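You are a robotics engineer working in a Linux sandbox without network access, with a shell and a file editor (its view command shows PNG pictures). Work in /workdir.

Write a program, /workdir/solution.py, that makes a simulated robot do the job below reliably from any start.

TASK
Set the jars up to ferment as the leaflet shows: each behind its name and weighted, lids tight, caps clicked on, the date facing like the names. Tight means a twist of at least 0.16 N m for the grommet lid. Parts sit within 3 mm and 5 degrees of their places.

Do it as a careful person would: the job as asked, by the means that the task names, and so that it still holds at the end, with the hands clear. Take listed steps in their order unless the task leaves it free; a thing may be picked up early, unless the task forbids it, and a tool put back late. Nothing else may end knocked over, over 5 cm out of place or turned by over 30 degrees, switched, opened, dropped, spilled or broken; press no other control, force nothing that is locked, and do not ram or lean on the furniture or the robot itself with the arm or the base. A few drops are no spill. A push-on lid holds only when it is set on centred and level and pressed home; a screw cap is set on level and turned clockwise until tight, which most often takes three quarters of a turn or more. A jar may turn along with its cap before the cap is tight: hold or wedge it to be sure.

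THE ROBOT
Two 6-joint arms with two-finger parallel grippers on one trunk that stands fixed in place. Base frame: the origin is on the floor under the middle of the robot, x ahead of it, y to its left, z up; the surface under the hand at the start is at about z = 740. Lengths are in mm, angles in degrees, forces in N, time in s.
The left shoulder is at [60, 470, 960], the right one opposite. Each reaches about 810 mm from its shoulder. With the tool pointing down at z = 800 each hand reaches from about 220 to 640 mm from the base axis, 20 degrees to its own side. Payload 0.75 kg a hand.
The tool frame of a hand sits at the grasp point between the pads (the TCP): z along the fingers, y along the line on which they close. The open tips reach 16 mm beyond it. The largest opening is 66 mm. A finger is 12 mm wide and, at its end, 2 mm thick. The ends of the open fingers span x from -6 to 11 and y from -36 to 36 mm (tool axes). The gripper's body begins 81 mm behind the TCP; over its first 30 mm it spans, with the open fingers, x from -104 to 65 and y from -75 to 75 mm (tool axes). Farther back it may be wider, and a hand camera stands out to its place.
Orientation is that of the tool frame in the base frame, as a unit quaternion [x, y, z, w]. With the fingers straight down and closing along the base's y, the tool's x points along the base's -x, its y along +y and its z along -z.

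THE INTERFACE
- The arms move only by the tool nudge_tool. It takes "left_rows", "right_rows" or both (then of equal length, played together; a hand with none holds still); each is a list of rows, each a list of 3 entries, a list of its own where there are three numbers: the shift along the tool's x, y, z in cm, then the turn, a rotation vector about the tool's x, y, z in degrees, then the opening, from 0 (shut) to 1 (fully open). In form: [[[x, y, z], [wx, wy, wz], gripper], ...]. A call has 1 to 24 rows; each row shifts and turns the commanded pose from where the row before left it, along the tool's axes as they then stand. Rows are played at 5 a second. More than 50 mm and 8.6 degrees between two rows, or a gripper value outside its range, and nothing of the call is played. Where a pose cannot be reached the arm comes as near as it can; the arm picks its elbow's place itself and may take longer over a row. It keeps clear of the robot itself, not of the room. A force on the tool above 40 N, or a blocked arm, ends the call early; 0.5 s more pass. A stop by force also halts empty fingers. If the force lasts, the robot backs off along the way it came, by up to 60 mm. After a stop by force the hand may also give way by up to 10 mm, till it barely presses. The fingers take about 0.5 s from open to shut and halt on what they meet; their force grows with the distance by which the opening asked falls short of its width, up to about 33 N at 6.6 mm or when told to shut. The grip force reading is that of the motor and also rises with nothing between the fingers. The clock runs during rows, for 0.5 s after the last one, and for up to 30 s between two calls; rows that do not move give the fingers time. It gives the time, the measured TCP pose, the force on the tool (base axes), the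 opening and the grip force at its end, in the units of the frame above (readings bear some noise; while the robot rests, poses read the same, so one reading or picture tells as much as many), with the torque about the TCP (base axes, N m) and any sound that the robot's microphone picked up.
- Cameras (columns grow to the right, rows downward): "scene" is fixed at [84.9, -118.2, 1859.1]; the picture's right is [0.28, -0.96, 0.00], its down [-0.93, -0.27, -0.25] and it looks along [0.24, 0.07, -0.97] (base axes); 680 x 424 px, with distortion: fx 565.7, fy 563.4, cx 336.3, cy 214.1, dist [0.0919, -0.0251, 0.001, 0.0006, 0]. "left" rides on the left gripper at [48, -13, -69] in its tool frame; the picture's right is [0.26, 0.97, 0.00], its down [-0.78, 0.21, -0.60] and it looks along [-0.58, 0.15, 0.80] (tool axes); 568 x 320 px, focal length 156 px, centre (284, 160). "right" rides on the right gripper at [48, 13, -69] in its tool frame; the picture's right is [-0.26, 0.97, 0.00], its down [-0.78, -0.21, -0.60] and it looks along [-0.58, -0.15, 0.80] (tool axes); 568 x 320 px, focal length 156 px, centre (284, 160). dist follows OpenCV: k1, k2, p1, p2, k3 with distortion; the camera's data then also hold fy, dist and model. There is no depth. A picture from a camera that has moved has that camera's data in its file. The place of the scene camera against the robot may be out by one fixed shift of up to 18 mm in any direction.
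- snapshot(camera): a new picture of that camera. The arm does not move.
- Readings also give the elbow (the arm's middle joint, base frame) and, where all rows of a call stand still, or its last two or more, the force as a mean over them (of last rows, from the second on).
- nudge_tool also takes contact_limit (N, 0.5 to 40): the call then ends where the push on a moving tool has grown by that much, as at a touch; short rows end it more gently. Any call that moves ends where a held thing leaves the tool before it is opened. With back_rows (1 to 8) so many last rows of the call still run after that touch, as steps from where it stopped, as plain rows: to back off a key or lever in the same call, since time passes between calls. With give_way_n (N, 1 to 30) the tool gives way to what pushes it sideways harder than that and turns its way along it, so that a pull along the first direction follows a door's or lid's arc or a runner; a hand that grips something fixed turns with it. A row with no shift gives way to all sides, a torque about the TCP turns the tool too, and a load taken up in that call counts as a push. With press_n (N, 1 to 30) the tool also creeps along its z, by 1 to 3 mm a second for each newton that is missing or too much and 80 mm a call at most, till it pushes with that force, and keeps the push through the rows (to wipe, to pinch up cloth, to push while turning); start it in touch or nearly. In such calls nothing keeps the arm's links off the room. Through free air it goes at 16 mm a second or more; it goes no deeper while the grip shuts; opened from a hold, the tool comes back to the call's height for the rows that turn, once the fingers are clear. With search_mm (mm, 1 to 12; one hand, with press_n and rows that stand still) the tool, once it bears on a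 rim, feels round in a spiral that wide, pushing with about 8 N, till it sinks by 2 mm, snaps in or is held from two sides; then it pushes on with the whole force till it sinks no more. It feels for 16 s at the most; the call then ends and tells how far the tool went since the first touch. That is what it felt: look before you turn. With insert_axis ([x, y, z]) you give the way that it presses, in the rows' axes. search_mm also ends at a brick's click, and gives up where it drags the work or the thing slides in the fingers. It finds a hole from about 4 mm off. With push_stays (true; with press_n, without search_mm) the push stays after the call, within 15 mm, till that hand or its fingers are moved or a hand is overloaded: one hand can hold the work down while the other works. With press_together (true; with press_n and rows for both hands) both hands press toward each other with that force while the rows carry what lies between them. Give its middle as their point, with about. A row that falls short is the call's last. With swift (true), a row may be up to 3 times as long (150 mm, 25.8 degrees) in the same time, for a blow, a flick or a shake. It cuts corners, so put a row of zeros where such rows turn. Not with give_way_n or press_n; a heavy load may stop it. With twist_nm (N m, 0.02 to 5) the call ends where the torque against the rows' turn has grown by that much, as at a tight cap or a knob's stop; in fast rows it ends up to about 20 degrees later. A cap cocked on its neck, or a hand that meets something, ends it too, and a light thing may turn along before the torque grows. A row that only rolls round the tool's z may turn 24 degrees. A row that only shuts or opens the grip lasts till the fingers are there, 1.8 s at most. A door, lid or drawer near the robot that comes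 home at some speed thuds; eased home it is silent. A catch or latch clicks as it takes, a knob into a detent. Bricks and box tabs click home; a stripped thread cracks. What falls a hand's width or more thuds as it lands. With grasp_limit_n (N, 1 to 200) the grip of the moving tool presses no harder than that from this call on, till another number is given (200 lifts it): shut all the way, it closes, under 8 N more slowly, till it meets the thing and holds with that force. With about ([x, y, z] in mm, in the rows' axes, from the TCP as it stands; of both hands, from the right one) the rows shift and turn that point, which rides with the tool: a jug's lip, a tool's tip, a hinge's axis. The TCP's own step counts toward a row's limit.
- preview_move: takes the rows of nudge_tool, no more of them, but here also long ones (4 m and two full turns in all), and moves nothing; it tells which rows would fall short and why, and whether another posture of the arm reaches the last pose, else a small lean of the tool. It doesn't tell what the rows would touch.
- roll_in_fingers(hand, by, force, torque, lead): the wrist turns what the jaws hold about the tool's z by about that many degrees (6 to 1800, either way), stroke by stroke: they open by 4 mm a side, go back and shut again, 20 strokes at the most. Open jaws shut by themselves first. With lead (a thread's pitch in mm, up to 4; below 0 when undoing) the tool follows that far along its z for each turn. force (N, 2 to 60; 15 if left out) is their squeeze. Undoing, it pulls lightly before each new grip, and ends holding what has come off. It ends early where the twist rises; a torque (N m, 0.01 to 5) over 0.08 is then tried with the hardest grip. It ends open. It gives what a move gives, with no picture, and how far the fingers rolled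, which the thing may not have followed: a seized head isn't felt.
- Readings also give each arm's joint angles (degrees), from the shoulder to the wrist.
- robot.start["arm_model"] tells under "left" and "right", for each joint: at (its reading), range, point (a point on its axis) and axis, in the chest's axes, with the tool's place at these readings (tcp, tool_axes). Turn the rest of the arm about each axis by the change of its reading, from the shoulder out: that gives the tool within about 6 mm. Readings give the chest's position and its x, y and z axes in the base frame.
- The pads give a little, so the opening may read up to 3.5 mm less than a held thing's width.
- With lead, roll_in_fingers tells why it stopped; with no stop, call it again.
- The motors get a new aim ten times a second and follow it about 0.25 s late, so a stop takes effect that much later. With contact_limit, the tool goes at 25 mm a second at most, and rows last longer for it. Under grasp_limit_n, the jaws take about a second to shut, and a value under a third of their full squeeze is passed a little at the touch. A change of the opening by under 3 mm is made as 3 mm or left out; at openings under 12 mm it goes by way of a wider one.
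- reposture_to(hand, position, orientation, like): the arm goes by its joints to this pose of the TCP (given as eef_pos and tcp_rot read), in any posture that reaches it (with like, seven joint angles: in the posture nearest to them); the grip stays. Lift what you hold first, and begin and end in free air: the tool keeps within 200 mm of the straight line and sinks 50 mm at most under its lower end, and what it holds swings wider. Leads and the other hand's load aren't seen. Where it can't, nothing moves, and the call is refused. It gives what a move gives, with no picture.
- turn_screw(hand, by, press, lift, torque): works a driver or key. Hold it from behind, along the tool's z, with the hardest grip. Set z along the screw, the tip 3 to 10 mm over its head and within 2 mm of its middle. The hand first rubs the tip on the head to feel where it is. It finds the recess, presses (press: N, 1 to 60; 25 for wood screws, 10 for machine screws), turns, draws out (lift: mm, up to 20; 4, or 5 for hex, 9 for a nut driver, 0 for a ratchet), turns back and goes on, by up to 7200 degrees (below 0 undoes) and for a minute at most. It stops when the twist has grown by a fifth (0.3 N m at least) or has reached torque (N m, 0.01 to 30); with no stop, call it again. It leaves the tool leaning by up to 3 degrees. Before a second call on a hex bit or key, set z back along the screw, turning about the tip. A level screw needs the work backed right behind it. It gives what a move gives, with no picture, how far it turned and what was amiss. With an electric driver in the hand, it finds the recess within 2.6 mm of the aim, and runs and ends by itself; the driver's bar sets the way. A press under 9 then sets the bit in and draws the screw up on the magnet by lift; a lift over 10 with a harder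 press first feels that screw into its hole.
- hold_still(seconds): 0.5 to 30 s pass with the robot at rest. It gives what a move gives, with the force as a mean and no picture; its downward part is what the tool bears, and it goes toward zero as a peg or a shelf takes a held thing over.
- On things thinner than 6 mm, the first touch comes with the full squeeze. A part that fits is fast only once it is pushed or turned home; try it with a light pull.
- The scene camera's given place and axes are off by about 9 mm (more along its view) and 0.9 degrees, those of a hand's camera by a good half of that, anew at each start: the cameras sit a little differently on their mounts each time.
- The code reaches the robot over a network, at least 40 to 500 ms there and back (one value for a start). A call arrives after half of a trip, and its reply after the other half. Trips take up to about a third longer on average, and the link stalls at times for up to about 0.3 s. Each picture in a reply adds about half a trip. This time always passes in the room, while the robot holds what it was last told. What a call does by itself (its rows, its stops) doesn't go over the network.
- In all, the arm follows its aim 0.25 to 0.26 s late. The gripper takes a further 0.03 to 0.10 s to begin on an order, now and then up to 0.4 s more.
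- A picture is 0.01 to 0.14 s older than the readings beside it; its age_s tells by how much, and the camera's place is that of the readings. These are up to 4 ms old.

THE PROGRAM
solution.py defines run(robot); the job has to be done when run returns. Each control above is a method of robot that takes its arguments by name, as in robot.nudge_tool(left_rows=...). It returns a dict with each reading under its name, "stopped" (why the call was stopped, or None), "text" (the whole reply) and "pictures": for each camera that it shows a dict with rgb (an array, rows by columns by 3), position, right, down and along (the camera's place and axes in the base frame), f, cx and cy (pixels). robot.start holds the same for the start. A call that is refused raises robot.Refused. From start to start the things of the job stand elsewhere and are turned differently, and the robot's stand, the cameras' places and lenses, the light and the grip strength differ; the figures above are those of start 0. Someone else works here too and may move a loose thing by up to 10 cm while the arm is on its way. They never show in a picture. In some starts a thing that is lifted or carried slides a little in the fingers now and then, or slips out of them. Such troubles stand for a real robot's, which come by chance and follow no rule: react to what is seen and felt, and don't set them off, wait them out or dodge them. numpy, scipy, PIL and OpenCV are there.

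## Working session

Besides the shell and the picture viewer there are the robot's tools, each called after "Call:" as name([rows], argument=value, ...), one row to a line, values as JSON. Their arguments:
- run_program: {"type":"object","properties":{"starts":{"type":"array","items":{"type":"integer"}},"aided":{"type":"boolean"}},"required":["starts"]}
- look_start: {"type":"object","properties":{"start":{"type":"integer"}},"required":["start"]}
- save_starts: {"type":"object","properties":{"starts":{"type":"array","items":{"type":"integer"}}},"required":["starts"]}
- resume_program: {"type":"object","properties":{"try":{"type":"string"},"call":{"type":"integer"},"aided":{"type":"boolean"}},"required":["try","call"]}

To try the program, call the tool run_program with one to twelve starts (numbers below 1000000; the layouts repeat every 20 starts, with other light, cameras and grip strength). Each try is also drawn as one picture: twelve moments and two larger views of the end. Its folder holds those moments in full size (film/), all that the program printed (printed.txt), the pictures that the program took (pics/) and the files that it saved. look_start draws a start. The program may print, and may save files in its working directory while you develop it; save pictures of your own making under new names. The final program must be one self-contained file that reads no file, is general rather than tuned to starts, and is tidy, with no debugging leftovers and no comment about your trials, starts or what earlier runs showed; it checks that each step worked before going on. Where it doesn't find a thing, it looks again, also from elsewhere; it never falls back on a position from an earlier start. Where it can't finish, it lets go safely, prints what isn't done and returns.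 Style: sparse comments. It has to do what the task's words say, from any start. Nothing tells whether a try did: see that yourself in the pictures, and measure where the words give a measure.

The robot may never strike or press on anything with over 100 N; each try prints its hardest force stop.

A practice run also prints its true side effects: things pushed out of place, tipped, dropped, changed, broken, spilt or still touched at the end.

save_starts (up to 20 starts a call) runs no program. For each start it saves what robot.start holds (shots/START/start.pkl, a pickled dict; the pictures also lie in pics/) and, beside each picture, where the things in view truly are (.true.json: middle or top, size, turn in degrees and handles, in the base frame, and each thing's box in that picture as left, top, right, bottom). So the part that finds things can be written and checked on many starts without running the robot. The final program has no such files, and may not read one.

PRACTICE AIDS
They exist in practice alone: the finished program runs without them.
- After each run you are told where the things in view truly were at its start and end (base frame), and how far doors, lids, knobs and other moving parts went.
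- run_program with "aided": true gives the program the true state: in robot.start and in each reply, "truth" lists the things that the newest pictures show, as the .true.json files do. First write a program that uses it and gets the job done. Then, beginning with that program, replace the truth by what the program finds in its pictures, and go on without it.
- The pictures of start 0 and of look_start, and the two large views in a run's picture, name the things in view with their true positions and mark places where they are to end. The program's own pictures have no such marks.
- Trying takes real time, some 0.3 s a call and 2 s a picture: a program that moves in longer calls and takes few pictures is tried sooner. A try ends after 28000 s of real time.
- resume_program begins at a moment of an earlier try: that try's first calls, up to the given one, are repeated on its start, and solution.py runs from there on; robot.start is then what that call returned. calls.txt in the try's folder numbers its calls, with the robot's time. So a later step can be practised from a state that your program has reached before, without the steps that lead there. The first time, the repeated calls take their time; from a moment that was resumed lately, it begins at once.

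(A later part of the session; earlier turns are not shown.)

View /workdir/view/t.png

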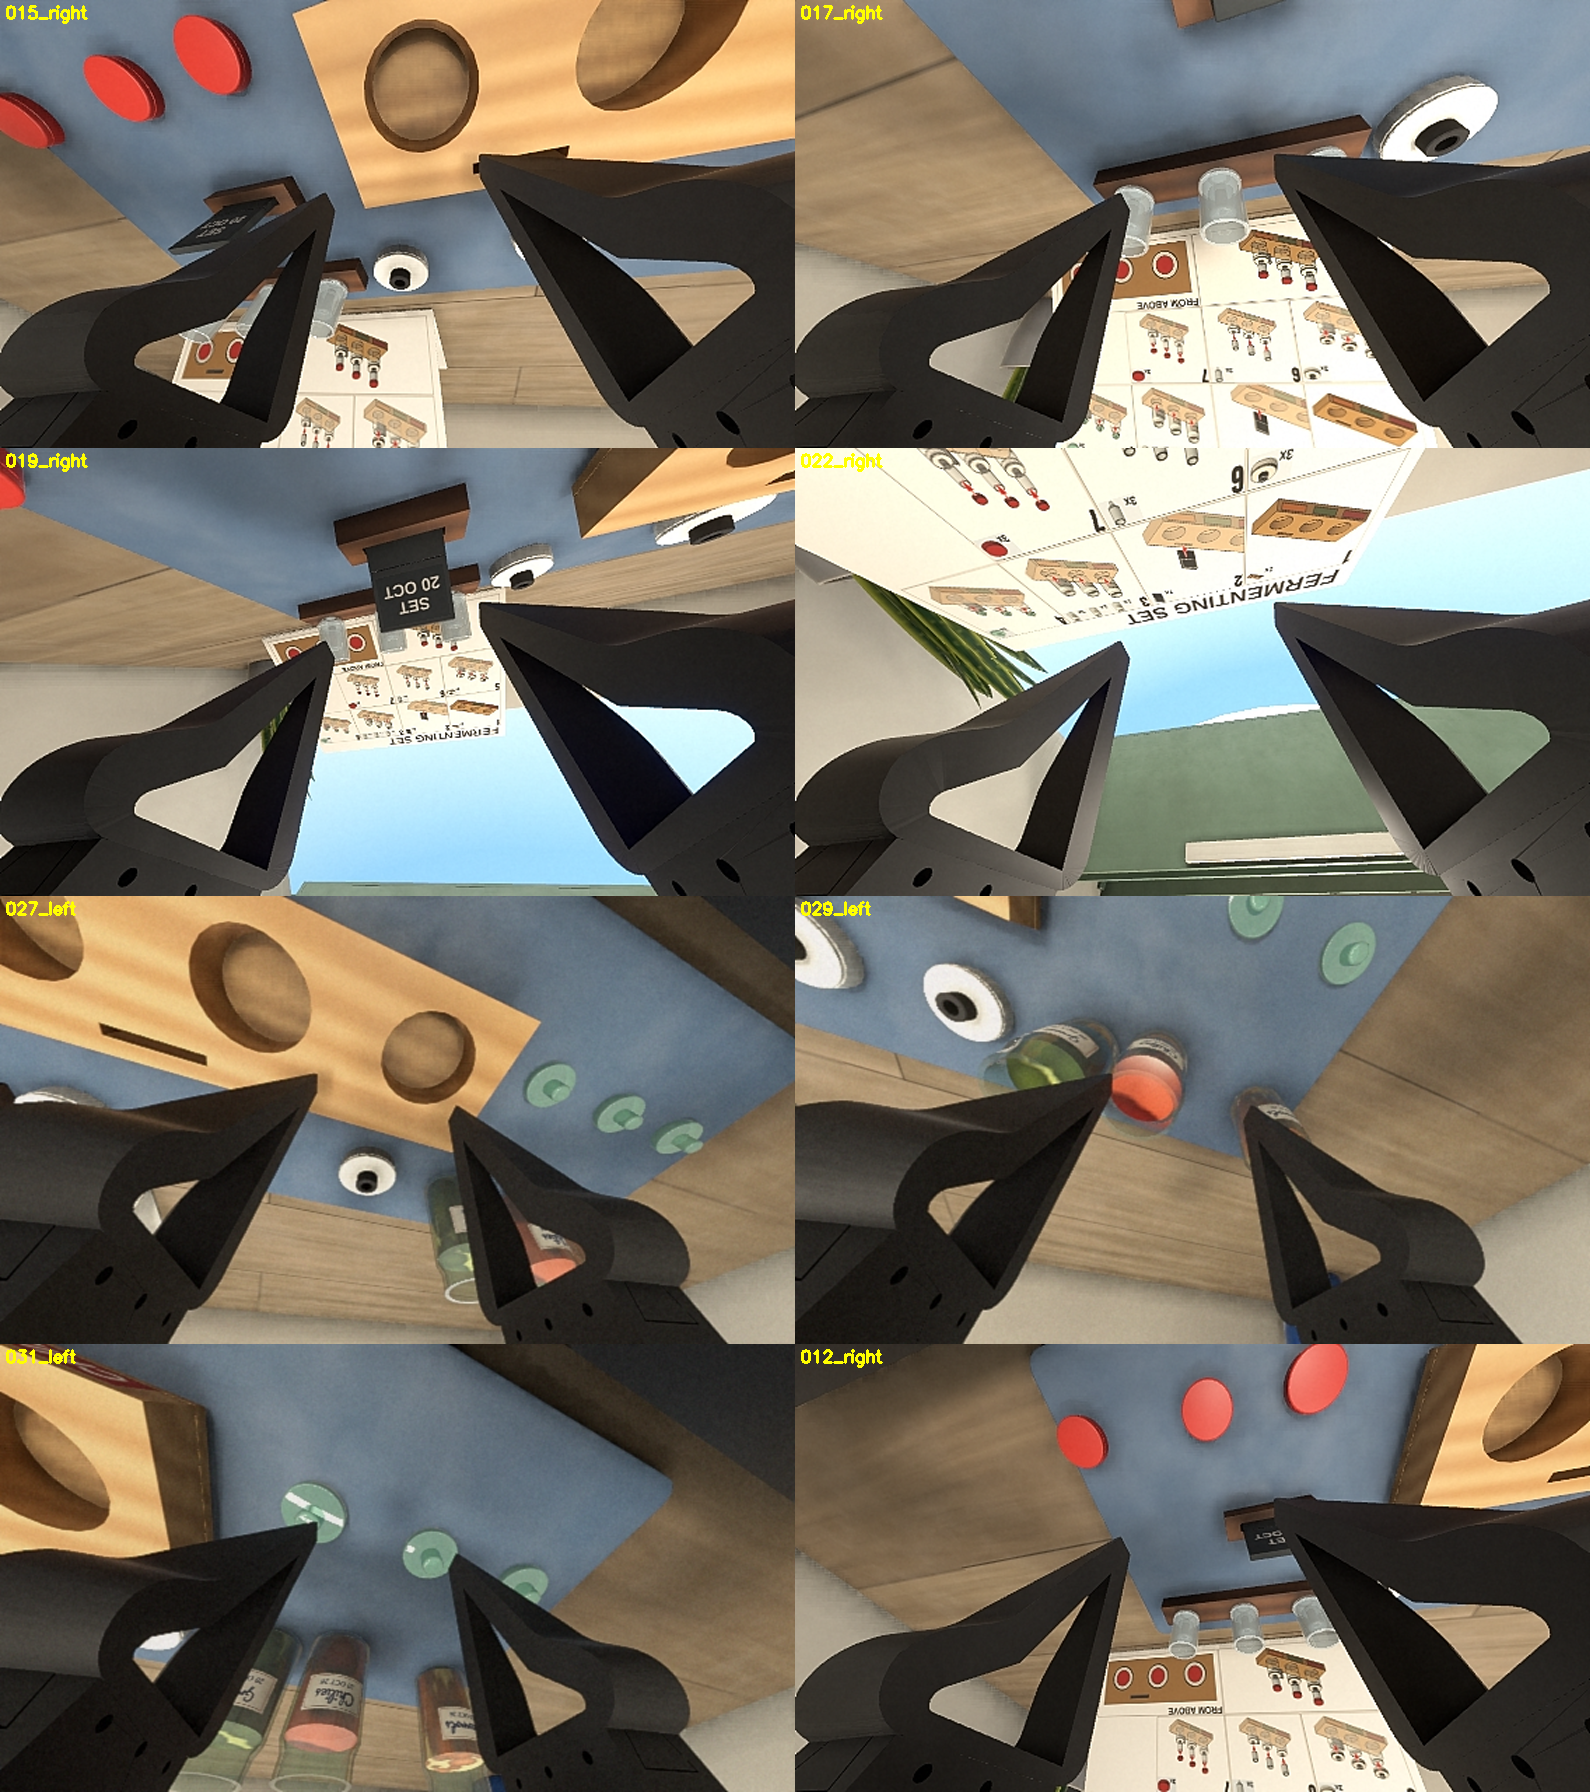

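```bash
cd /workdir; cat > dev/rec.py <<'E'

import pickle as _pk, os as _os
class Recorder:
    def __init__(self, robot):
        self._r = robot; self.start = robot.start; self.Refused = robot.Refused
        self._f = open('log.pkl', 'wb'); self.n = 0; self.last = robot.start
        self._put(('start', {}, robot.start))
    def _put(self, x):
        _pk.dump(x, self._f); self._f.flush()
    def note(self, tag, **kw):
        self._put(('note', tag, kw))
    def __getattr__(self, name):
        fn = getattr(self._r, name)
        def call(**kw):
            try:
                r = fn(**kw)
            except self.Refused as e:
                self._put(('refused', (name, kw), str(e))); raise
            self.n += 1; self.last = r
            self._put((name, kw, r)); return r
        return call
E
cat > dev/e1.py <<'E'
import numpy as np, time
from scipy.spatial.transform import Rotation as Rot
def down(yaw=0,tilt=0,roll=0):
    return Rot.from_euler('z',yaw,degrees=True)*Rot.from_euler('y',180-tilt,degrees=True)*Rot.from_euler('x',roll,degrees=True)
class Arm:
    def __init__(s,robot,h):
        s.r=robot; s.h=h; s.p=np.array(robot.start[h+'_eef_pos']); s.R=Rot.from_quat(robot.start[h+'_tcp_rot'])
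    def re(s,p,R):
        r=s.r.reposture_to(hand=s.h,position=list(p),orientation=R.as_quat().tolist()); s.p=np.array(p,float); s.R=R; return r
    def go(s,p,R,g=1,still=2,**kw):
        p=np.array(p,float); d=p-s.p; w=(s.R.inv()*R).as_rotvec()
        n=int(max(1,np.ceil(np.linalg.norm(d)/30),np.ceil(np.degrees(np.linalg.norm(w))/8)))
        rows=[]; Rc=s.R
        for i in range(n):
            rows.append([(Rc.inv().apply(d/n)/10).tolist(),np.degrees(w/n).tolist(),g]); Rc=Rc*Rot.from_rotvec(w/n)
        rows+=[[[0,0,0],[0,0,0],g]]*still
        for k in range(0,len(rows),24):
            r=s.r.nudge_tool(**{s.h+'_rows':rows[k:k+24]},**kw)
        s.p=p; s.R=R
        s.r.note('cmd',h=s.h,p=p,q=R.as_quat())
        return r
def run(robot):
    robot=Recorder(robot)
    T=robot.start['truth']; sl=[t for t in T if t['name']=='date slate'][0]['centre']
    B=np.array([sl[0]-25,sl[1]+255,0])
    rng=np.random.default_rng(1)
    A={h:Arm(robot,h) for h in('left','right')}
    for h,sg in(('left',1),('right',-1)):
        A[h].re([300,sg*400,1000],down())
    for h,sg in(('left',1),('right',-1)):
        a=A[h]; k=0
        while k<26:
            p=B+[rng.uniform(-40,90),rng.uniform(-130,130),rng.uniform(890,1010)]
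            R=down(rng.uniform(-70,40)*sg,rng.uniform(-15,25),rng.uniform(-15,15))
            w=p-R.apply([0,0,200])
            if np.linalg.norm(w-[60,sg*470,960])>590: continue
            k+=1
            r=a.go(p,R)
            if r['stopped']: print(r['text'])
            robot.snapshot(camera=h)
        a.go([300,sg*400,1000],down())
E
cat dev/e1.py dev/rec.py > solution.py
```

```text
(no output)
```

Call:
run_program(starts=[0,7,6,4], aided=true)

```text
start 0: the program ran to its end; ended at 138 s after 108 calls; force stops 0; side effects: none; picture: runs/004_start0/film.png
truly, at the start (base frame, mm): chili jar middle [435.0, 335.0, 804.0], turned -90.0 degrees; glass weight middle [290.0, 420.0, 765.0], turned -90.0 degrees; airlock middle [455.0, -170.0, 791.0], turned -90.0 degrees; mustard green jar middle [435.0, 245.0, 804.0], turned -90.0 degrees; glass weight middle [290.0, 340.0, 765.0], turned -90.0 degrees; airlock middle [455.0, -240.0, 791.0], turned -90.0 degrees; carrot jar middle [435.0, 425.0, 804.0], turned -90.0 degrees; glass weight middle [290.0, 260.0, 765.0], turned -90.0 degrees; airlock middle [455.0, -310.0, 791.0], turned -90.0 degrees; date slate middle [350.0, -205.0, 789.0], turned -90.0 degrees; grommet lid middle [432.0, 149.0, 767.0], turned -7.0 degrees; dust cap middle [255.0, -170.0, 760.0], turned -90.0 degrees; grommet lid middle [431.0, 39.0, 767.0], turned 125.0 degrees; dust cap middle [255.0, -245.0, 760.0], turned -90.0 degrees; grommet lid middle [454.0, -97.0, 767.0], turned -113.0 degrees; dust cap middle [252.0, -350.0, 760.0], turned 67.0 degrees
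truly, at the end (base frame, mm): chili jar middle [435.0, 335.0, 804.0], turned -90.0 degrees; glass weight middle [290.0, 420.0, 765.0], turned -90.0 degrees; airlock middle [455.0, -170.0, 791.0], turned -90.0 degrees; mustard green jar middle [435.0, 245.0, 804.0], turned -90.0 degrees; glass weight middle [290.0, 340.0, 765.0], turned -90.0 degrees; airlock middle [455.0, -240.0, 791.0], turned -90.0 degrees; carrot jar middle [435.0, 425.0, 804.0], turned -90.0 degrees; glass weight middle [290.0, 260.0, 765.0], turned -90.0 degrees; airlock middle [455.0, -310.0, 791.0], turned -90.0 degrees; date slate middle [350.0, -205.0, 789.0], turned -90.0 degrees; grommet lid middle [432.0, 149.0, 767.0], turned -7.0 degrees; dust cap middle [255.0, -170.0, 760.0], turned -90.0 degrees; grommet lid middle [431.0, 39.0, 767.0], turned 125.0 degrees; dust cap middle [255.0, -245.0, 760.0], turned -90.0 degrees; grommet lid middle [454.0, -97.0, 767.0], turned -113.0 degrees; dust cap middle [252.0, -350.0, 760.0], turned 67.0 degrees

start 7: the program ran to its end; ended at 132 s after 108 calls; force stops 0; side effects: none; picture: runs/004_start7/film.png
truly, at the start (base frame, mm): chili jar middle [435.0, 235.0, 804.0], turned -90.0 degrees; glass weight middle [290.0, 320.0, 765.0], turned -90.0 degrees; airlock middle [455.0, -270.0, 791.0], turned -90.0 degrees; mustard green jar middle [425.0, 126.0, 804.0], turned 99.0 degrees; glass weight middle [290.0, 240.0, 765.0], turned -90.0 degrees; airlock middle [455.0, -340.0, 791.0], turned -90.0 degrees; carrot jar middle [435.0, 325.0, 804.0], turned -90.0 degrees; glass weight middle [290.0, 160.0, 765.0], turned -90.0 degrees; airlock middle [455.0, -410.0, 791.0], turned -90.0 degrees; date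 slate middle [350.0, -305.0, 789.0], turned -90.0 degrees; grommet lid middle [445.0, 33.0, 767.0], turned -44.0 degrees; dust cap middle [255.0, -270.0, 760.0], turned -90.0 degrees; grommet lid middle [453.0, -98.0, 767.0], turned 157.0 degrees; dust cap middle [255.0, -345.0, 760.0], turned -90.0 degrees; grommet lid middle [433.0, -197.0, 767.0], turned 140.0 degrees; dust cap middle [255.0, -420.0, 760.0], turned -90.0 degrees
truly, at the end (base frame, mm): chili jar middle [435.0, 235.0, 804.0], turned -90.0 degrees; glass weight middle [290.0, 320.0, 765.0], turned -90.0 degrees; airlock middle [455.0, -270.0, 791.0], turned -90.0 degrees; mustard green jar middle [425.0, 126.0, 804.0], turned 99.0 degrees; glass weight middle [290.0, 240.0, 765.0], turned -90.0 degrees; airlock middle [455.0, -340.0, 791.0], turned -90.0 degrees; carrot jar middle [435.0, 325.0, 804.0], turned -90.0 degrees; glass weight middle [290.0, 160.0, 765.0], turned -90.0 degrees; airlock middle [455.0, -410.0, 791.0], turned -90.0 degrees; date slate middle [350.0, -305.0, 789.0], turned -90.0 degrees; grommet lid middle [445.0, 33.0, 767.0], turned -44.0 degrees; dust cap middle [255.0, -270.0, 760.0], turned -90.0 degrees; grommet lid middle [453.0, -98.0, 767.0], turned 157.0 degrees; dust cap middle [255.0, -345.0, 760.0], turned -90.0 degrees; grommet lid middle [433.0, -197.0, 767.0], turned 140.0 degrees; dust cap middle [255.0, -420.0, 760.0], turned -90.0 degrees

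start 6: the program ran to its end; ended at 157 s after 108 calls; force stops 0; side effects: none; picture: runs/004_start6/film.png
truly, at the start (base frame, mm): chili jar middle [475.0, 197.0, 804.0], turned 70.0 degrees; glass weight middle [340.0, 270.0, 765.0], turned -90.0 degrees; airlock middle [505.0, -320.0, 791.0], turned -90.0 degrees; mustard green jar middle [485.0, 95.0, 804.0], turned -90.0 degrees; glass weight middle [340.0, 190.0, 765.0], turned -90.0 degrees; airlock middle [505.0, -390.0, 791.0], turned -90.0 degrees; carrot jar middle [485.0, 275.0, 804.0], turned -90.0 degrees; glass weight middle [340.0, 110.0, 765.0], turned -90.0 degrees; airlock middle [505.0, -460.0, 791.0], turned -90.0 degrees; date slate middle [400.0, -355.0, 789.0], turned -90.0 degrees; grommet lid middle [495.0, 0.0, 767.0], turned -90.0 degrees; dust cap middle [305.0, -320.0, 760.0], turned -90.0 degrees; grommet lid middle [495.0, -100.0, 767.0], turned -90.0 degrees; dust cap middle [305.0, -395.0, 760.0], turned -90.0 degrees; grommet lid middle [479.0, -185.0, 767.0], turned 25.0 degrees; dust cap middle [305.0, -470.0, 760.0], turned -90.0 degrees
truly, at the end (base frame, mm): chili jar middle [475.0, 197.0, 804.0], turned 70.0 degrees; glass weight middle [340.0, 270.0, 765.0], turned -90.0 degrees; airlock middle [505.0, -320.0, 791.0], turned -90.0 degrees; mustard green jar middle [485.0, 95.0, 804.0], turned -90.0 degrees; glass weight middle [340.0, 190.0, 765.0], turned -90.0 degrees; airlock middle [505.0, -390.0, 791.0], turned -90.0 degrees; carrot jar middle [485.0, 275.0, 804.0], turned -90.0 degrees; glass weight middle [340.0, 110.0, 765.0], turned -90.0 degrees; airlock middle [505.0, -460.0, 791.0], turned -90.0 degrees; date slate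 middle [400.0, -355.0, 789.0], turned -90.0 degrees; grommet lid middle [495.0, 0.0, 767.0], turned -90.0 degrees; dust cap middle [305.0, -320.0, 760.0], turned -90.0 degrees; grommet lid middle [495.0, -100.0, 767.0], turned -90.0 degrees; dust cap middle [305.0, -395.0, 760.0], turned -90.0 degrees; grommet lid middle [479.0, -185.0, 767.0], turned 25.0 degrees; dust cap middle [305.0, -470.0, 760.0], turned -90.0 degrees

start 4: the program ran to its end; ended at 183 s after 108 calls; force stops 0; side effects: none; picture: runs/004_start4/film.png
truly, at the start (base frame, mm): chili jar middle [535.0, 235.0, 804.0], turned -90.0 degrees; glass weight middle [390.0, 320.0, 765.0], turned -90.0 degrees; airlock middle [555.0, -270.0, 791.0], turned -90.0 degrees; mustard green jar middle [532.0, 128.0, 804.0], turned 71.0 degrees; glass weight middle [390.0, 240.0, 765.0], turned -90.0 degrees; airlock middle [555.0, -340.0, 791.0], turned -90.0 degrees; carrot jar middle [535.0, 325.0, 804.0], turned -90.0 degrees; glass weight middle [390.0, 160.0, 765.0], turned -90.0 degrees; airlock middle [555.0, -410.0, 791.0], turned -90.0 degrees; date slate middle [450.0, -305.0, 789.0], turned -90.0 degrees; grommet lid middle [545.0, 50.0, 767.0], turned -90.0 degrees; dust cap middle [364.0, -282.0, 760.0], turned -18.0 degrees; grommet lid middle [545.0, -50.0, 767.0], turned -90.0 degrees; dust cap middle [355.0, -345.0, 760.0], turned -90.0 degrees; grommet lid middle [545.0, -150.0, 767.0], turned -90.0 degrees; dust cap middle [355.0, -420.0, 760.0], turned -90.0 degrees
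truly, at the end (base frame, mm): chili jar middle [535.0, 235.0, 804.0], turned -90.0 degrees; glass weight middle [390.0, 320.0, 765.0], turned -90.0 degrees; airlock middle [555.0, -270.0, 791.0], turned -90.0 degrees; mustard green jar middle [532.0, 128.0, 804.0], turned 71.0 degrees; glass weight middle [390.0, 240.0, 765.0], turned -90.0 degrees; airlock middle [555.0, -340.0, 791.0], turned -90.0 degrees; carrot jar middle [535.0, 325.0, 804.0], turned -90.0 degrees; glass weight middle [390.0, 160.0, 765.0], turned -90.0 degrees; airlock middle [555.0, -410.0, 791.0], turned -90.0 degrees; date slate middle [450.0, -305.0, 789.0], turned -90.0 degrees; grommet lid middle [545.0, 50.0, 767.0], turned -90.0 degrees; dust cap middle [364.0, -282.0, 760.0], turned -18.0 degrees; grommet lid middle [545.0, -50.0, 767.0], turned -90.0 degrees; dust cap middle [355.0, -345.0, 760.0], turned -90.0 degrees; grommet lid middle [545.0, -150.0, 767.0], turned -90.0 degrees; dust cap middle [355.0, -420.0, 760.0], turned -90.0 degrees
```

```bash
ls /workdir/runs
```

```text
002_start1
003_start0
004_start0
004_start4
004_start6
004_start7
```

```bash
cd /workdir; cat > dev/lib.py <<'E'
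import pickle, numpy as np, cv2, json
from scipy.spatial.transform import Rotation as Rot
np.set_printoptions(precision=2,suppress=True,linewidth=200)
def load(run):
    out=[]
    with open(f'/workdir/runs/{run}/log.pkl','rb') as f:
        while True:
            try: out.append(pickle.load(f))
            except (EOFError,pickle.UnpicklingError): break
    return out
def shots(run):
    L=load(run); last=L[0][2]; out=[]; cmd={}
    for n,kw,r in L:
        if n=='note':
            if kw=='cmd': cmd[r['h']]=r
            continue
        if n=='refused' or n=='preview_move': continue
        if n=='snapshot':
            c=kw['camera']; out.append(dict(cam=c,pic=r['pictures'][c],st=last,rep=r,cmd=cmd.get(c)))
        else: last=r
    return L[0][2],out
def fk_nom(h,q):
    sg=1 if h=='left' else -1
    a=np.radians(q)
    Rz=lambda t:Rot.from_rotvec([0,0,t]).as_matrix(); Ry=lambda t:Rot.from_rotvec([0,t,0]).as_matrix(); Rx=lambda t:Rot.from_rotvec([t,0,0]).as_matrix()
    R=Rz(-sg*a[0])@Ry(a[1]); p=np.array([60,sg*470,960.])+R@[60,0,300]; e=p
    R=R@Ry(a[3]-np.pi/2); p=p+R@[300,0,0]
    R=R@Rx(-sg*a[4])@Ry(a[5])@Rx(-sg*a[6]); p=p+R@[199.7,0,0]
    return p,R@np.array([[0,0,1],[0,1,0],[-1,0,0]]),e
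E
cat > dev/a1.py <<'E'
from lib import *
s,S=shots('004_start0')
print(S[0]['rep'].keys())
for x in S[::3]:
    h=x['cam']; st=x['st']; p,R,e=fk_nom(h,st[h+'_joint angles'])
    Rm=Rot.from_quat(st[h+'_tcp_rot']); pic=x['pic']
    C=np.array([pic['right'],pic['down'],pic['along']]).T
    print(h,p-st[h+'_eef_pos'],np.degrees((Rm.inv()*Rot.from_matrix(R)).as_rotvec()),e-st[h+'_elbow'],'cam',Rm.inv().apply(pic['position']-st[h+'_eef_pos']),Rot.from_matrix(Rm.inv().as_matrix()@C).as_rotvec(degrees=True),'cmd',st[h+'_eef_pos']-x['cmd']['p'],(Rm*Rot.from_quat(x['cmd']['q']).inv()).as_rotvec(degrees=True))
E
cd dev; python3 a1.py
```

```text
dict_keys(['stopped', 'text', 'taken', 'truth', 'pictures'])
left [-0.38 -0.54  0.12] [-0.09  0.08  0.09] [-0.1  -0.06  0.04] cam [ 48.04 -12.95 -69.51] [-31.26 -24.05  72.51] cmd [-3.24  2.68 -5.  ] [ 0.99  0.79 -0.36]
left [ 0.62  0.02 -0.41] [-0.01  0.09 -0.04] [ 0.16 -0.39 -0.23] cam [ 47.48 -12.65 -69.12] [-31.11 -23.97  72.5 ] cmd [ -2.25   5.4  -12.14] [1.65 0.81 0.47]
left [ 0.06 -0.46 -0.05] [-0.01 -0.06  0.08] [-0.16 -0.36 -0.35] cam [ 47.76 -12.58 -69.05] [-31.28 -24.02  72.56] cmd [ -4.15  -0.43 -15.12] [ 1.7   1.06 -0.06]
left [ 0.16 -0.26 -0.49] [-0.1   0.07  0.  ] [-0.03  0.11 -0.48] cam [ 47.96 -13.03 -69.28] [-31.19 -24.08  72.55] cmd [-0.58  4.57 -7.51] [ 1.03  0.83 -0.07]
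left [ 0.41 -0.27 -0.01] [-0.06  0.02  0.03] [ 0.07 -0.7  -0.29] cam [ 47.49 -12.96 -69.47] [-31.25 -24.06  72.53] cmd [-0.07  7.58 -8.45] [1.2  0.59 0.07]
left [ 0.17 -0.43  0.17] [0.12 0.   0.11] [-0.17 -0.41  0.13] cam [ 47.46 -12.96 -69.31] [-31.19 -24.09  72.59] cmd [ -1.27   4.46 -10.96] [ 1.58  0.25 -0.18]
left [ 0.31 -0.64  0.04] [ 0.05 -0.03  0.11] [ 0.13 -0.2  -0.36] cam [ 47.8  -12.66 -69.5 ] [-31.18 -24.21  72.5 ] cmd [ -5.59  -2.52 -15.8 ] [ 1.62  1.58 -0.56]
left [ 0.16  0.07 -0.03] [ 0.05  0.06 -0.08] [0.45 0.25 0.04] cam [ 47.69 -12.66 -69.23] [-31.2  -23.99  72.49] cmd [-6.28  1.16 -9.28] [1.44 1.15 0.17]
left [-0.03 -0.47 -0.13] [-0.    0.07  0.06] [ 0.57 -0.17 -0.36] cam [ 47.83 -13.04 -69.35] [-31.2  -24.04  72.55] cmd [ -3.07   2.57 -10.01] [ 1.12  0.61 -0.67]
right [0.1  0.5  0.07] [-0.14  0.03 -0.03] [0.02 0.04 0.15] cam [ 47.45  12.89 -70.52] [-25.76 -33.29 100.94] cmd [-1.81 -0.97 -9.46] [-1.28  0.75  0.53]
right [-0.29  0.38 -0.01] [-0.04  0.03 -0.2 ] [ 0.02  0.89 -0.09] cam [ 47.46  12.95 -69.86] [-25.78 -33.37 100.85] cmd [ -2.75  -1.07 -10.53] [-1.3   0.64  0.  ]
right [ 0.11  0.43 -0.29] [ 0.06  0.1  -0.12] [-0.1   0.17 -0.28] cam [ 47.41  13.34 -70.19] [-25.65 -33.39 100.85] cmd [-1.31 -0.18 -5.76] [-0.47  0.4   0.44]
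right [ 0.35  0.41 -0.23] [-0.02  0.01 -0.02] [ 0.47  0.24 -0.02] cam [ 47.03  12.61 -69.73] [-25.72 -33.5  100.82] cmd [ -3.19  -0.87 -12.87] [-1.47  1.22  0.04]
right [ 0.24  0.03 -0.46] [ 0.03  0.04 -0.01] [-0.08  0.33 -0.12] cam [ 46.99  12.91 -69.99] [-25.78 -33.44 100.88] cmd [ -0.47  -5.45 -12.66] [-1.66  0.7  -0.08]
right [-0.05  0.23  0.02] [-0.01  0.08 -0.05] [-0.39  0.08 -0.1 ] cam [ 47.11  12.66 -69.8 ] [-25.59 -33.44 100.82] cmd [  0.49  -3.74 -13.99] [-1.35  0.9  -0.39]
right [ 0.43  0.24 -0.07] [0.03 0.04 0.08] [0.23 0.68 0.18] cam [ 47.17  13.31 -69.97] [-25.68 -33.43 100.93] cmd [ -4.83  -2.47 -10.26] [-1.37  0.71  0.31]
right [ 0.23  0.43 -0.3 ] [-0.04  0.05 -0.05] [-0.13  0.33 -0.2 ] cam [ 46.91  12.64 -69.76] [-25.68 -33.48 100.86] cmd [  0.14  -2.68 -10.64] [-1.22  1.19 -0.57]
right [ 0.07  0.49 -0.21] [-0.03 -0.06 -0.12] [ 0.5   0.59 -0.95] cam [ 47.58  12.29 -70.11] [-25.76 -33.43 100.9 ] cmd [  1.17  -3.25 -17.13] [-1.71  1.1  -0.46]
```

```bash
cd /workdir/dev; cat > a2.py <<'E'
from lib import *
def proj(pic,P):
    C=np.array([pic['right'],pic['down'],pic['along']]); X=(P-pic['position'])@C.T
    x,y=X[...,0]/X[...,2],X[...,1]/X[...,2]
    if 'dist' in pic:
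        k1,k2,p1,p2,k3=pic['dist']; r=x*x+y*y; s=1+k1*r+k2*r*r+k3*r**3
        x,y=x*s+2*p1*x*y+p2*(r+2*x*x),y*s+p1*(r+2*y*y)+2*p2*x*y
    return np.stack([pic['f']*x+pic['cx'],pic.get('fy',pic['f'])*y+pic['cy']],-1)
def ortho(pic,z,x0,x1,y0,y1,s):
    X,Y=np.meshgrid(np.arange(x1,x0,-1/s),np.arange(y1,y0,-1/s),indexing='ij')
    uv=proj(pic,np.stack([X,Y,0*X+z],-1)).astype(np.float32)
    im=cv2.remap(pic['rgb'],uv[...,0]-.5,uv[...,1]-.5,cv2.INTER_CUBIC)[...,::-1].copy()
    for x in range(int(np.ceil(x0/50))*50,x1,50):
        cv2.line(im,(0,int((x1-x)*s)),(im.shape[1],int((x1-x)*s)),(0,255,255),1); cv2.putText(im,str(x),(0,int((x1-x)*s)),0,.5,(0,255,255))
    for y in range(int(np.ceil(y0/50))*50,y1,50):
        cv2.line(im,(int((y1-y)*s),0),(int((y1-y)*s),im.shape[0]),(0,255,255),1); cv2.putText(im,str(y),(int((y1-y)*s),12),0,.5,(0,255,255))
    return im
if __name__=='__main__':
    s=pickle.load(open('../shots/11/start.pkl','rb'))
    a=ortho(s['pictures']['scene'],754,150,560,-430,520,1.6)
    b=ortho(s['pictures']['scene'],784,150,560,-430,520,1.6)
    cv2.imwrite('../view/t.png',np.vstack([a,b]))
E
python3 a2.py
```

```text
(no output)
```

View /workdir/view/t.png

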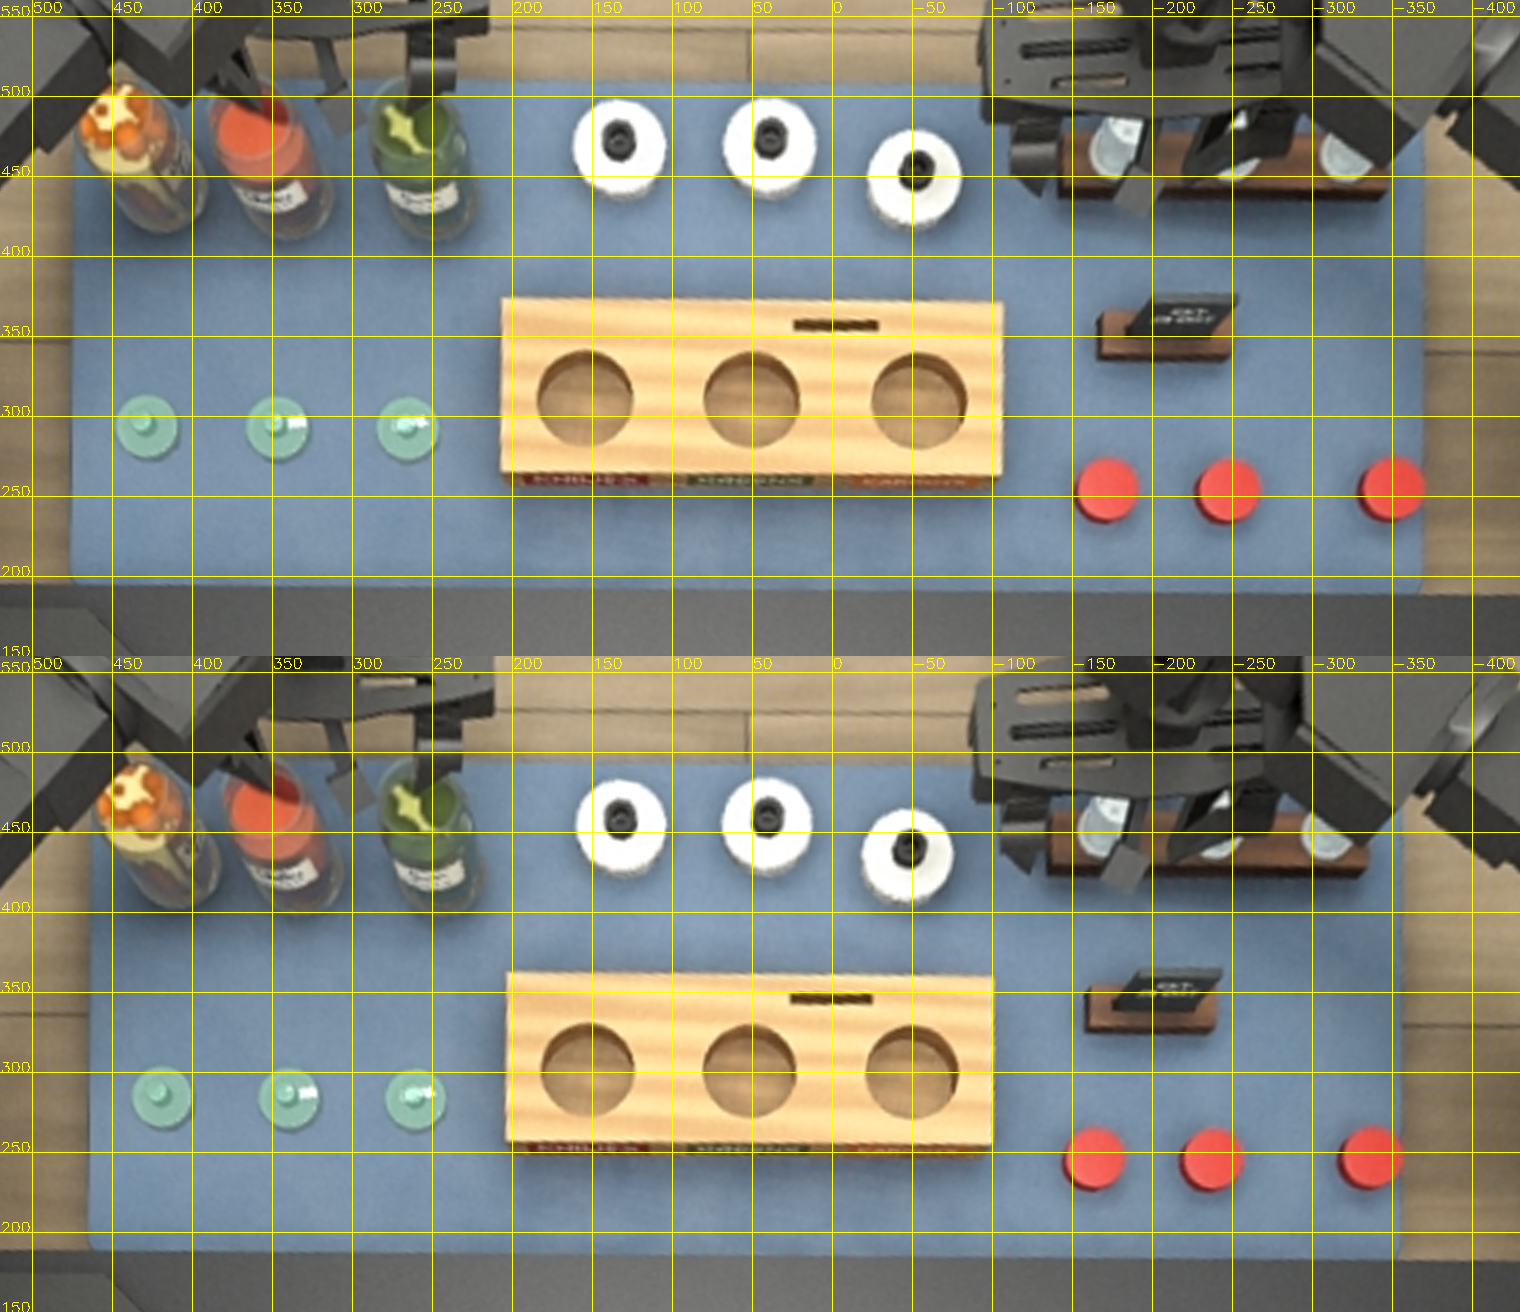

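```bash
cd /workdir/dev; cat > a3.py <<'E'
from lib import *
from scipy.optimize import least_squares, minimize
from scipy.ndimage import map_coordinates, gaussian_filter
import sys
def cam0(pic):
    R=Rot.from_matrix(np.array([pic['right'],pic['down'],pic['along']]).T).as_matrix(); return R,np.array(pic['position'])
def pj(R,t,P,f=156.4):
    X=(P-t)@R; z=np.maximum(X[:,2],1); return np.stack([f*X[:,0]/z+283.5,f*X[:,1]/z+159.5],1)
def pert(R,t,x): return Rot.from_rotvec(np.radians(x[:3])).as_matrix()@R,t+x[3:6]
G0=np.array([784,-45,60,150,29,44,3.5,26,100.])  # ztop, front, back, half length, r, slot x, slot half w, half len, pitch
def model(B,G):
    z,xf,xb,hl,r,sx,sw,sl,pt=G; P=[];N=[];K=[]
    def line(a,b,n,k,m):
        s=np.linspace(.08,.92,m)[:,None]; P.append(np.array(a)*(1-s)+np.array(b)*s); N.append(np.tile(n,(m,1))); K.extend([k]*m)
    line([xf,-hl],[xf,hl],[-1,0],0,30); line([xb,-hl],[xb,hl],[1,0],0,30); line([xf,hl],[xb,hl],[0,1],0,12); line([xf,-hl],[xb,-hl],[0,-1],0,12)
    a=np.arange(36)*np.pi/18; c=np.stack([np.cos(a),np.sin(a)],1)
    for y in(-pt,0,pt): P.append(r*c+[0,y]); N.append(-c); K.extend([1]*36)
    line([sx-sw,-50-sl],[sx-sw,-50+sl],[1,0],2,8); line([sx+sw,-50-sl],[sx+sw,-50+sl],[-1,0],2,8)
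    line([sx-sw*.3,-50-sl],[sx+sw*.3,-50-sl],[0,1],2,2); line([sx-sw*.3,-50+sl],[sx+sw*.3,-50+sl],[0,-1],2,2)
    P=np.vstack(P)+B[:2]; N=np.vstack(N)
    return np.c_[P,np.full(len(P),z)],np.c_[N,np.zeros(len(N))],np.array(K)
def samp(im,uv): return map_coordinates(im,[uv[...,1],uv[...,0]],order=1,mode='nearest')
def edges(red,bad,R,t,P,N,w):
    u=pj(R,t,P); T=np.cross(N,[0,0,1]); d=pj(R,t,P+T*.1)-u; n=np.stack([d[:,1],-d[:,0]],1); n/=np.linalg.norm(n,axis=1)[:,None]+1e-9
    n*=np.sign(np.sum(n*(pj(R,t,P+N*.1)-u),1))[:,None]
    s=np.arange(-w-1,w+1.01,.25); uv=u[:,None]+s[None,:,None]*n[:,None]
    pr=samp(red,uv); g=pr[:,:-8]-pr[:,8:]; s=s[4:-4]
    k=g.argmax(1); kk=np.clip(k,2,len(s)-3); i=np.arange(len(k))
    a,b,c=g[i,kk-2],g[i,kk],g[i,kk+2]; off=s[kk]+.25*(a-c)/(a-2*b+c-1e-9)
    ok=(k==kk)&(b>18)&(samp(bad,uv).max(1)<.1)&(u[:,0]>3)&(u[:,0]<564)&(u[:,1]>3)&(u[:,1]<316)
    return u+off[:,None]*n,n,ok
def fit(x,B,G,fm):
    rgb=x['pic']['rgb'].astype(np.float32); R0,t0=cam0(x['pic'])
    red=cv2.GaussianBlur(rgb[...,0],(0,0),.6); bad=fm.astype(np.float32)
    sc=(rgb[...,0]-rgb[...,2]); top=((sc>np.percentile(sc,97)*.6)&(rgb[...,0]>.8*np.median(rgb[...,0][sc>np.percentile(sc,95)]))&(rgb[...,1]>.6*rgb[...,0])).astype(np.float32)-.5
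    top[fm]=0; top=np.pad(top[1:-1,1:-1],1)
    P,N,K=model(B,G); m=K<2; p=x.get('p0',np.zeros(6))
    for sg,d in((6,12),(3,6),(1.5,3)):
        bl=gaussian_filter(top,sg)
        def c(v):
            R,t=pert(R0,t0,v*[1,1,1,3,3,3]); return -(samp(bl,pj(R,t,P[m]-d*N[m]))-samp(bl,pj(R,t,P[m]+d*N[m]))).sum()+.05*v@v
        p=minimize(c,p/[1,1,1,3,3,3],method='Powell',options=dict(xtol=.05,ftol=1e-3)).x*[1,1,1,3,3,3]
    for w in(5,3,2,2):
        q,n,ok=edges(red,bad,*pert(R0,t0,p),P,N,w)
        o=least_squares(lambda v:np.r_[np.sum((pj(*pert(R0,t0,v),P[ok])-q[ok])*n[ok],1),v*.002],p,loss='soft_l1',f_scale=.3); p=o.x
    x.update(p=p,q=q,n=n,ok=ok,res=np.median(abs(o.fun)),cov=np.linalg.inv(o.jac.T@o.jac)*.25**2)
def fmask(S,h):
    m=np.median([x['pic']['rgb'].max(2) for x in S if x['cam']==h],0); m=(np.percentile([x['pic']['rgb'].max(2) for x in S if x['cam']==h],85,axis=0)<85)
    return cv2.dilate(m.astype(np.uint8),np.ones((5,5)))>0
if __name__=='__main__':
  ALL={}
  for run in ['004_start0','004_start7','004_start6','004_start4']:
    s,S=shots(run); sl=[t for t in s['truth'] if t['name']=='date slate'][0]['centre']; B=np.array([sl[0]-45,sl[1]+255,0])
    F={h:fmask(S,h) for h in('left','right')}
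    for x in S: fit(x,B,G0,F[x['cam']]); x['B']=B
    print(run,np.array([x['res'] for x in S]),[int(x['ok'].sum()) for x in S])
    ALL[run]=S
  pickle.dump(ALL,open('cal.pkl','wb'))
  ims=[]
  for x in ALL['004_start0'][::9]:
    im=cv2.resize(x['pic']['rgb'][...,::-1],None,fx=1.4,fy=1.4); P,N,K=model(x['B'],G0)
    for u,o in zip(pj(*pert(*cam0(x['pic']),x['p']),P),x['ok']): cv2.circle(im,tuple(np.int32((u+.5)*1.4)),1,(0,255,0) if o else (0,0,255),-1)
    ims.append(im)
  cv2.imwrite('../view/t.png',np.vstack([np.hstack(ims[k:k+2]) for k in(0,2,4)]))
E
time python3 a3.py
```

```text
004_start0 [0.1  0.19 0.23 0.19 0.21 0.26 0.2  0.24 0.17 0.17 0.24 0.24 0.24 0.18 0.2  0.26 0.1  0.18 0.15 0.23 0.22 0.19 0.21 0.16 0.14 0.4  0.19 0.24 0.21 0.31 0.3  0.12 0.21 0.01 0.2  0.17 0.17 0.12 0.31
 0.19 0.   0.24 0.01 0.16 0.11 0.3  0.29 0.22 0.17 0.23 0.2  0.14] [70, 107, 166, 207, 197, 206, 194, 194, 203, 182, 119, 121, 171, 106, 200, 208, 51, 158, 102, 170, 169, 199, 212, 137, 158, 192, 179, 131, 168, 112, 177, 150, 155, 9, 147, 71, 186, 184, 194, 195, 0, 195, 23, 170, 115, 196, 118, 168, 160, 194, 70, 129]
004_start7 [0.11 0.26 0.21 0.18 0.19 0.2  0.33 0.3  0.05 0.16 0.21 0.22 0.23 0.19 0.41 0.15 0.23 0.18 0.18 0.22 0.16 0.18 0.18 0.4  0.22 0.12 0.28 0.31 0.23 0.22 0.16 0.27 0.11 0.06 0.2  0.13 0.1  0.12 0.1
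 0.12 0.17 0.2  0.27 0.18 0.13 0.16 0.13 0.26 0.28 0.03 0.24 0.21] [68, 168, 179, 203, 181, 123, 176, 192, 41, 90, 172, 181, 202, 125, 174, 93, 136, 84, 101, 114, 49, 74, 80, 146, 106, 71, 81, 130, 138, 170, 161, 197, 146, 61, 171, 140, 155, 88, 122, 119, 142, 128, 163, 174, 79, 184, 146, 168, 150, 35, 164, 196]
004_start6 [0.25 0.28 0.24 0.14 0.36 0.16 0.07 0.13 0.18 0.25 0.23 0.27 0.17 0.16 0.23 0.18 0.27 0.21 0.28 0.28 0.04 0.09 0.14 0.22 0.16 0.27 0.14 0.13 0.04 0.   0.15 0.11 0.27 0.22 0.2  0.21 0.21 0.2  0.33
 0.15 0.02 0.26 0.24 0.21 0.08 0.19 0.21 0.22 0.14 0.11 0.05 0.14] [178, 173, 118, 44, 121, 78, 49, 145, 67, 179, 154, 171, 131, 128, 159, 126, 126, 142, 93, 122, 3, 39, 114, 152, 88, 149, 97, 160, 14, 0, 110, 93, 152, 159, 203, 108, 124, 114, 201, 163, 14, 197, 198, 102, 55, 137, 204, 147, 116, 127, 38, 85]
004_start4 [0.09 0.19 0.26 0.27 0.2  0.07 0.21 0.18 0.09 0.14 0.1  0.28 0.17 0.11 0.2  0.18 0.18 0.09 0.21 0.18 0.21 0.15 0.28 0.28 0.19 0.23 0.09 0.07 0.15 0.19 0.19 0.25 0.32 0.2  0.14 0.18 0.15 0.26 0.29
 0.13 0.15 0.26 0.23 0.17 0.2  0.26 0.19 0.17 0.22 0.19 0.2  0.19] [68, 195, 129, 173, 139, 47, 149, 87, 71, 162, 96, 205, 161, 94, 189, 172, 134, 50, 125, 161, 133, 100, 185, 133, 151, 118, 62, 47, 138, 149, 145, 117, 117, 160, 101, 94, 131, 149, 95, 52, 165, 124, 80, 92, 140, 162, 140, 133, 151, 120, 117, 127]
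real	0m17.377s
user	0m17.034s
sys	0m0.495s
```

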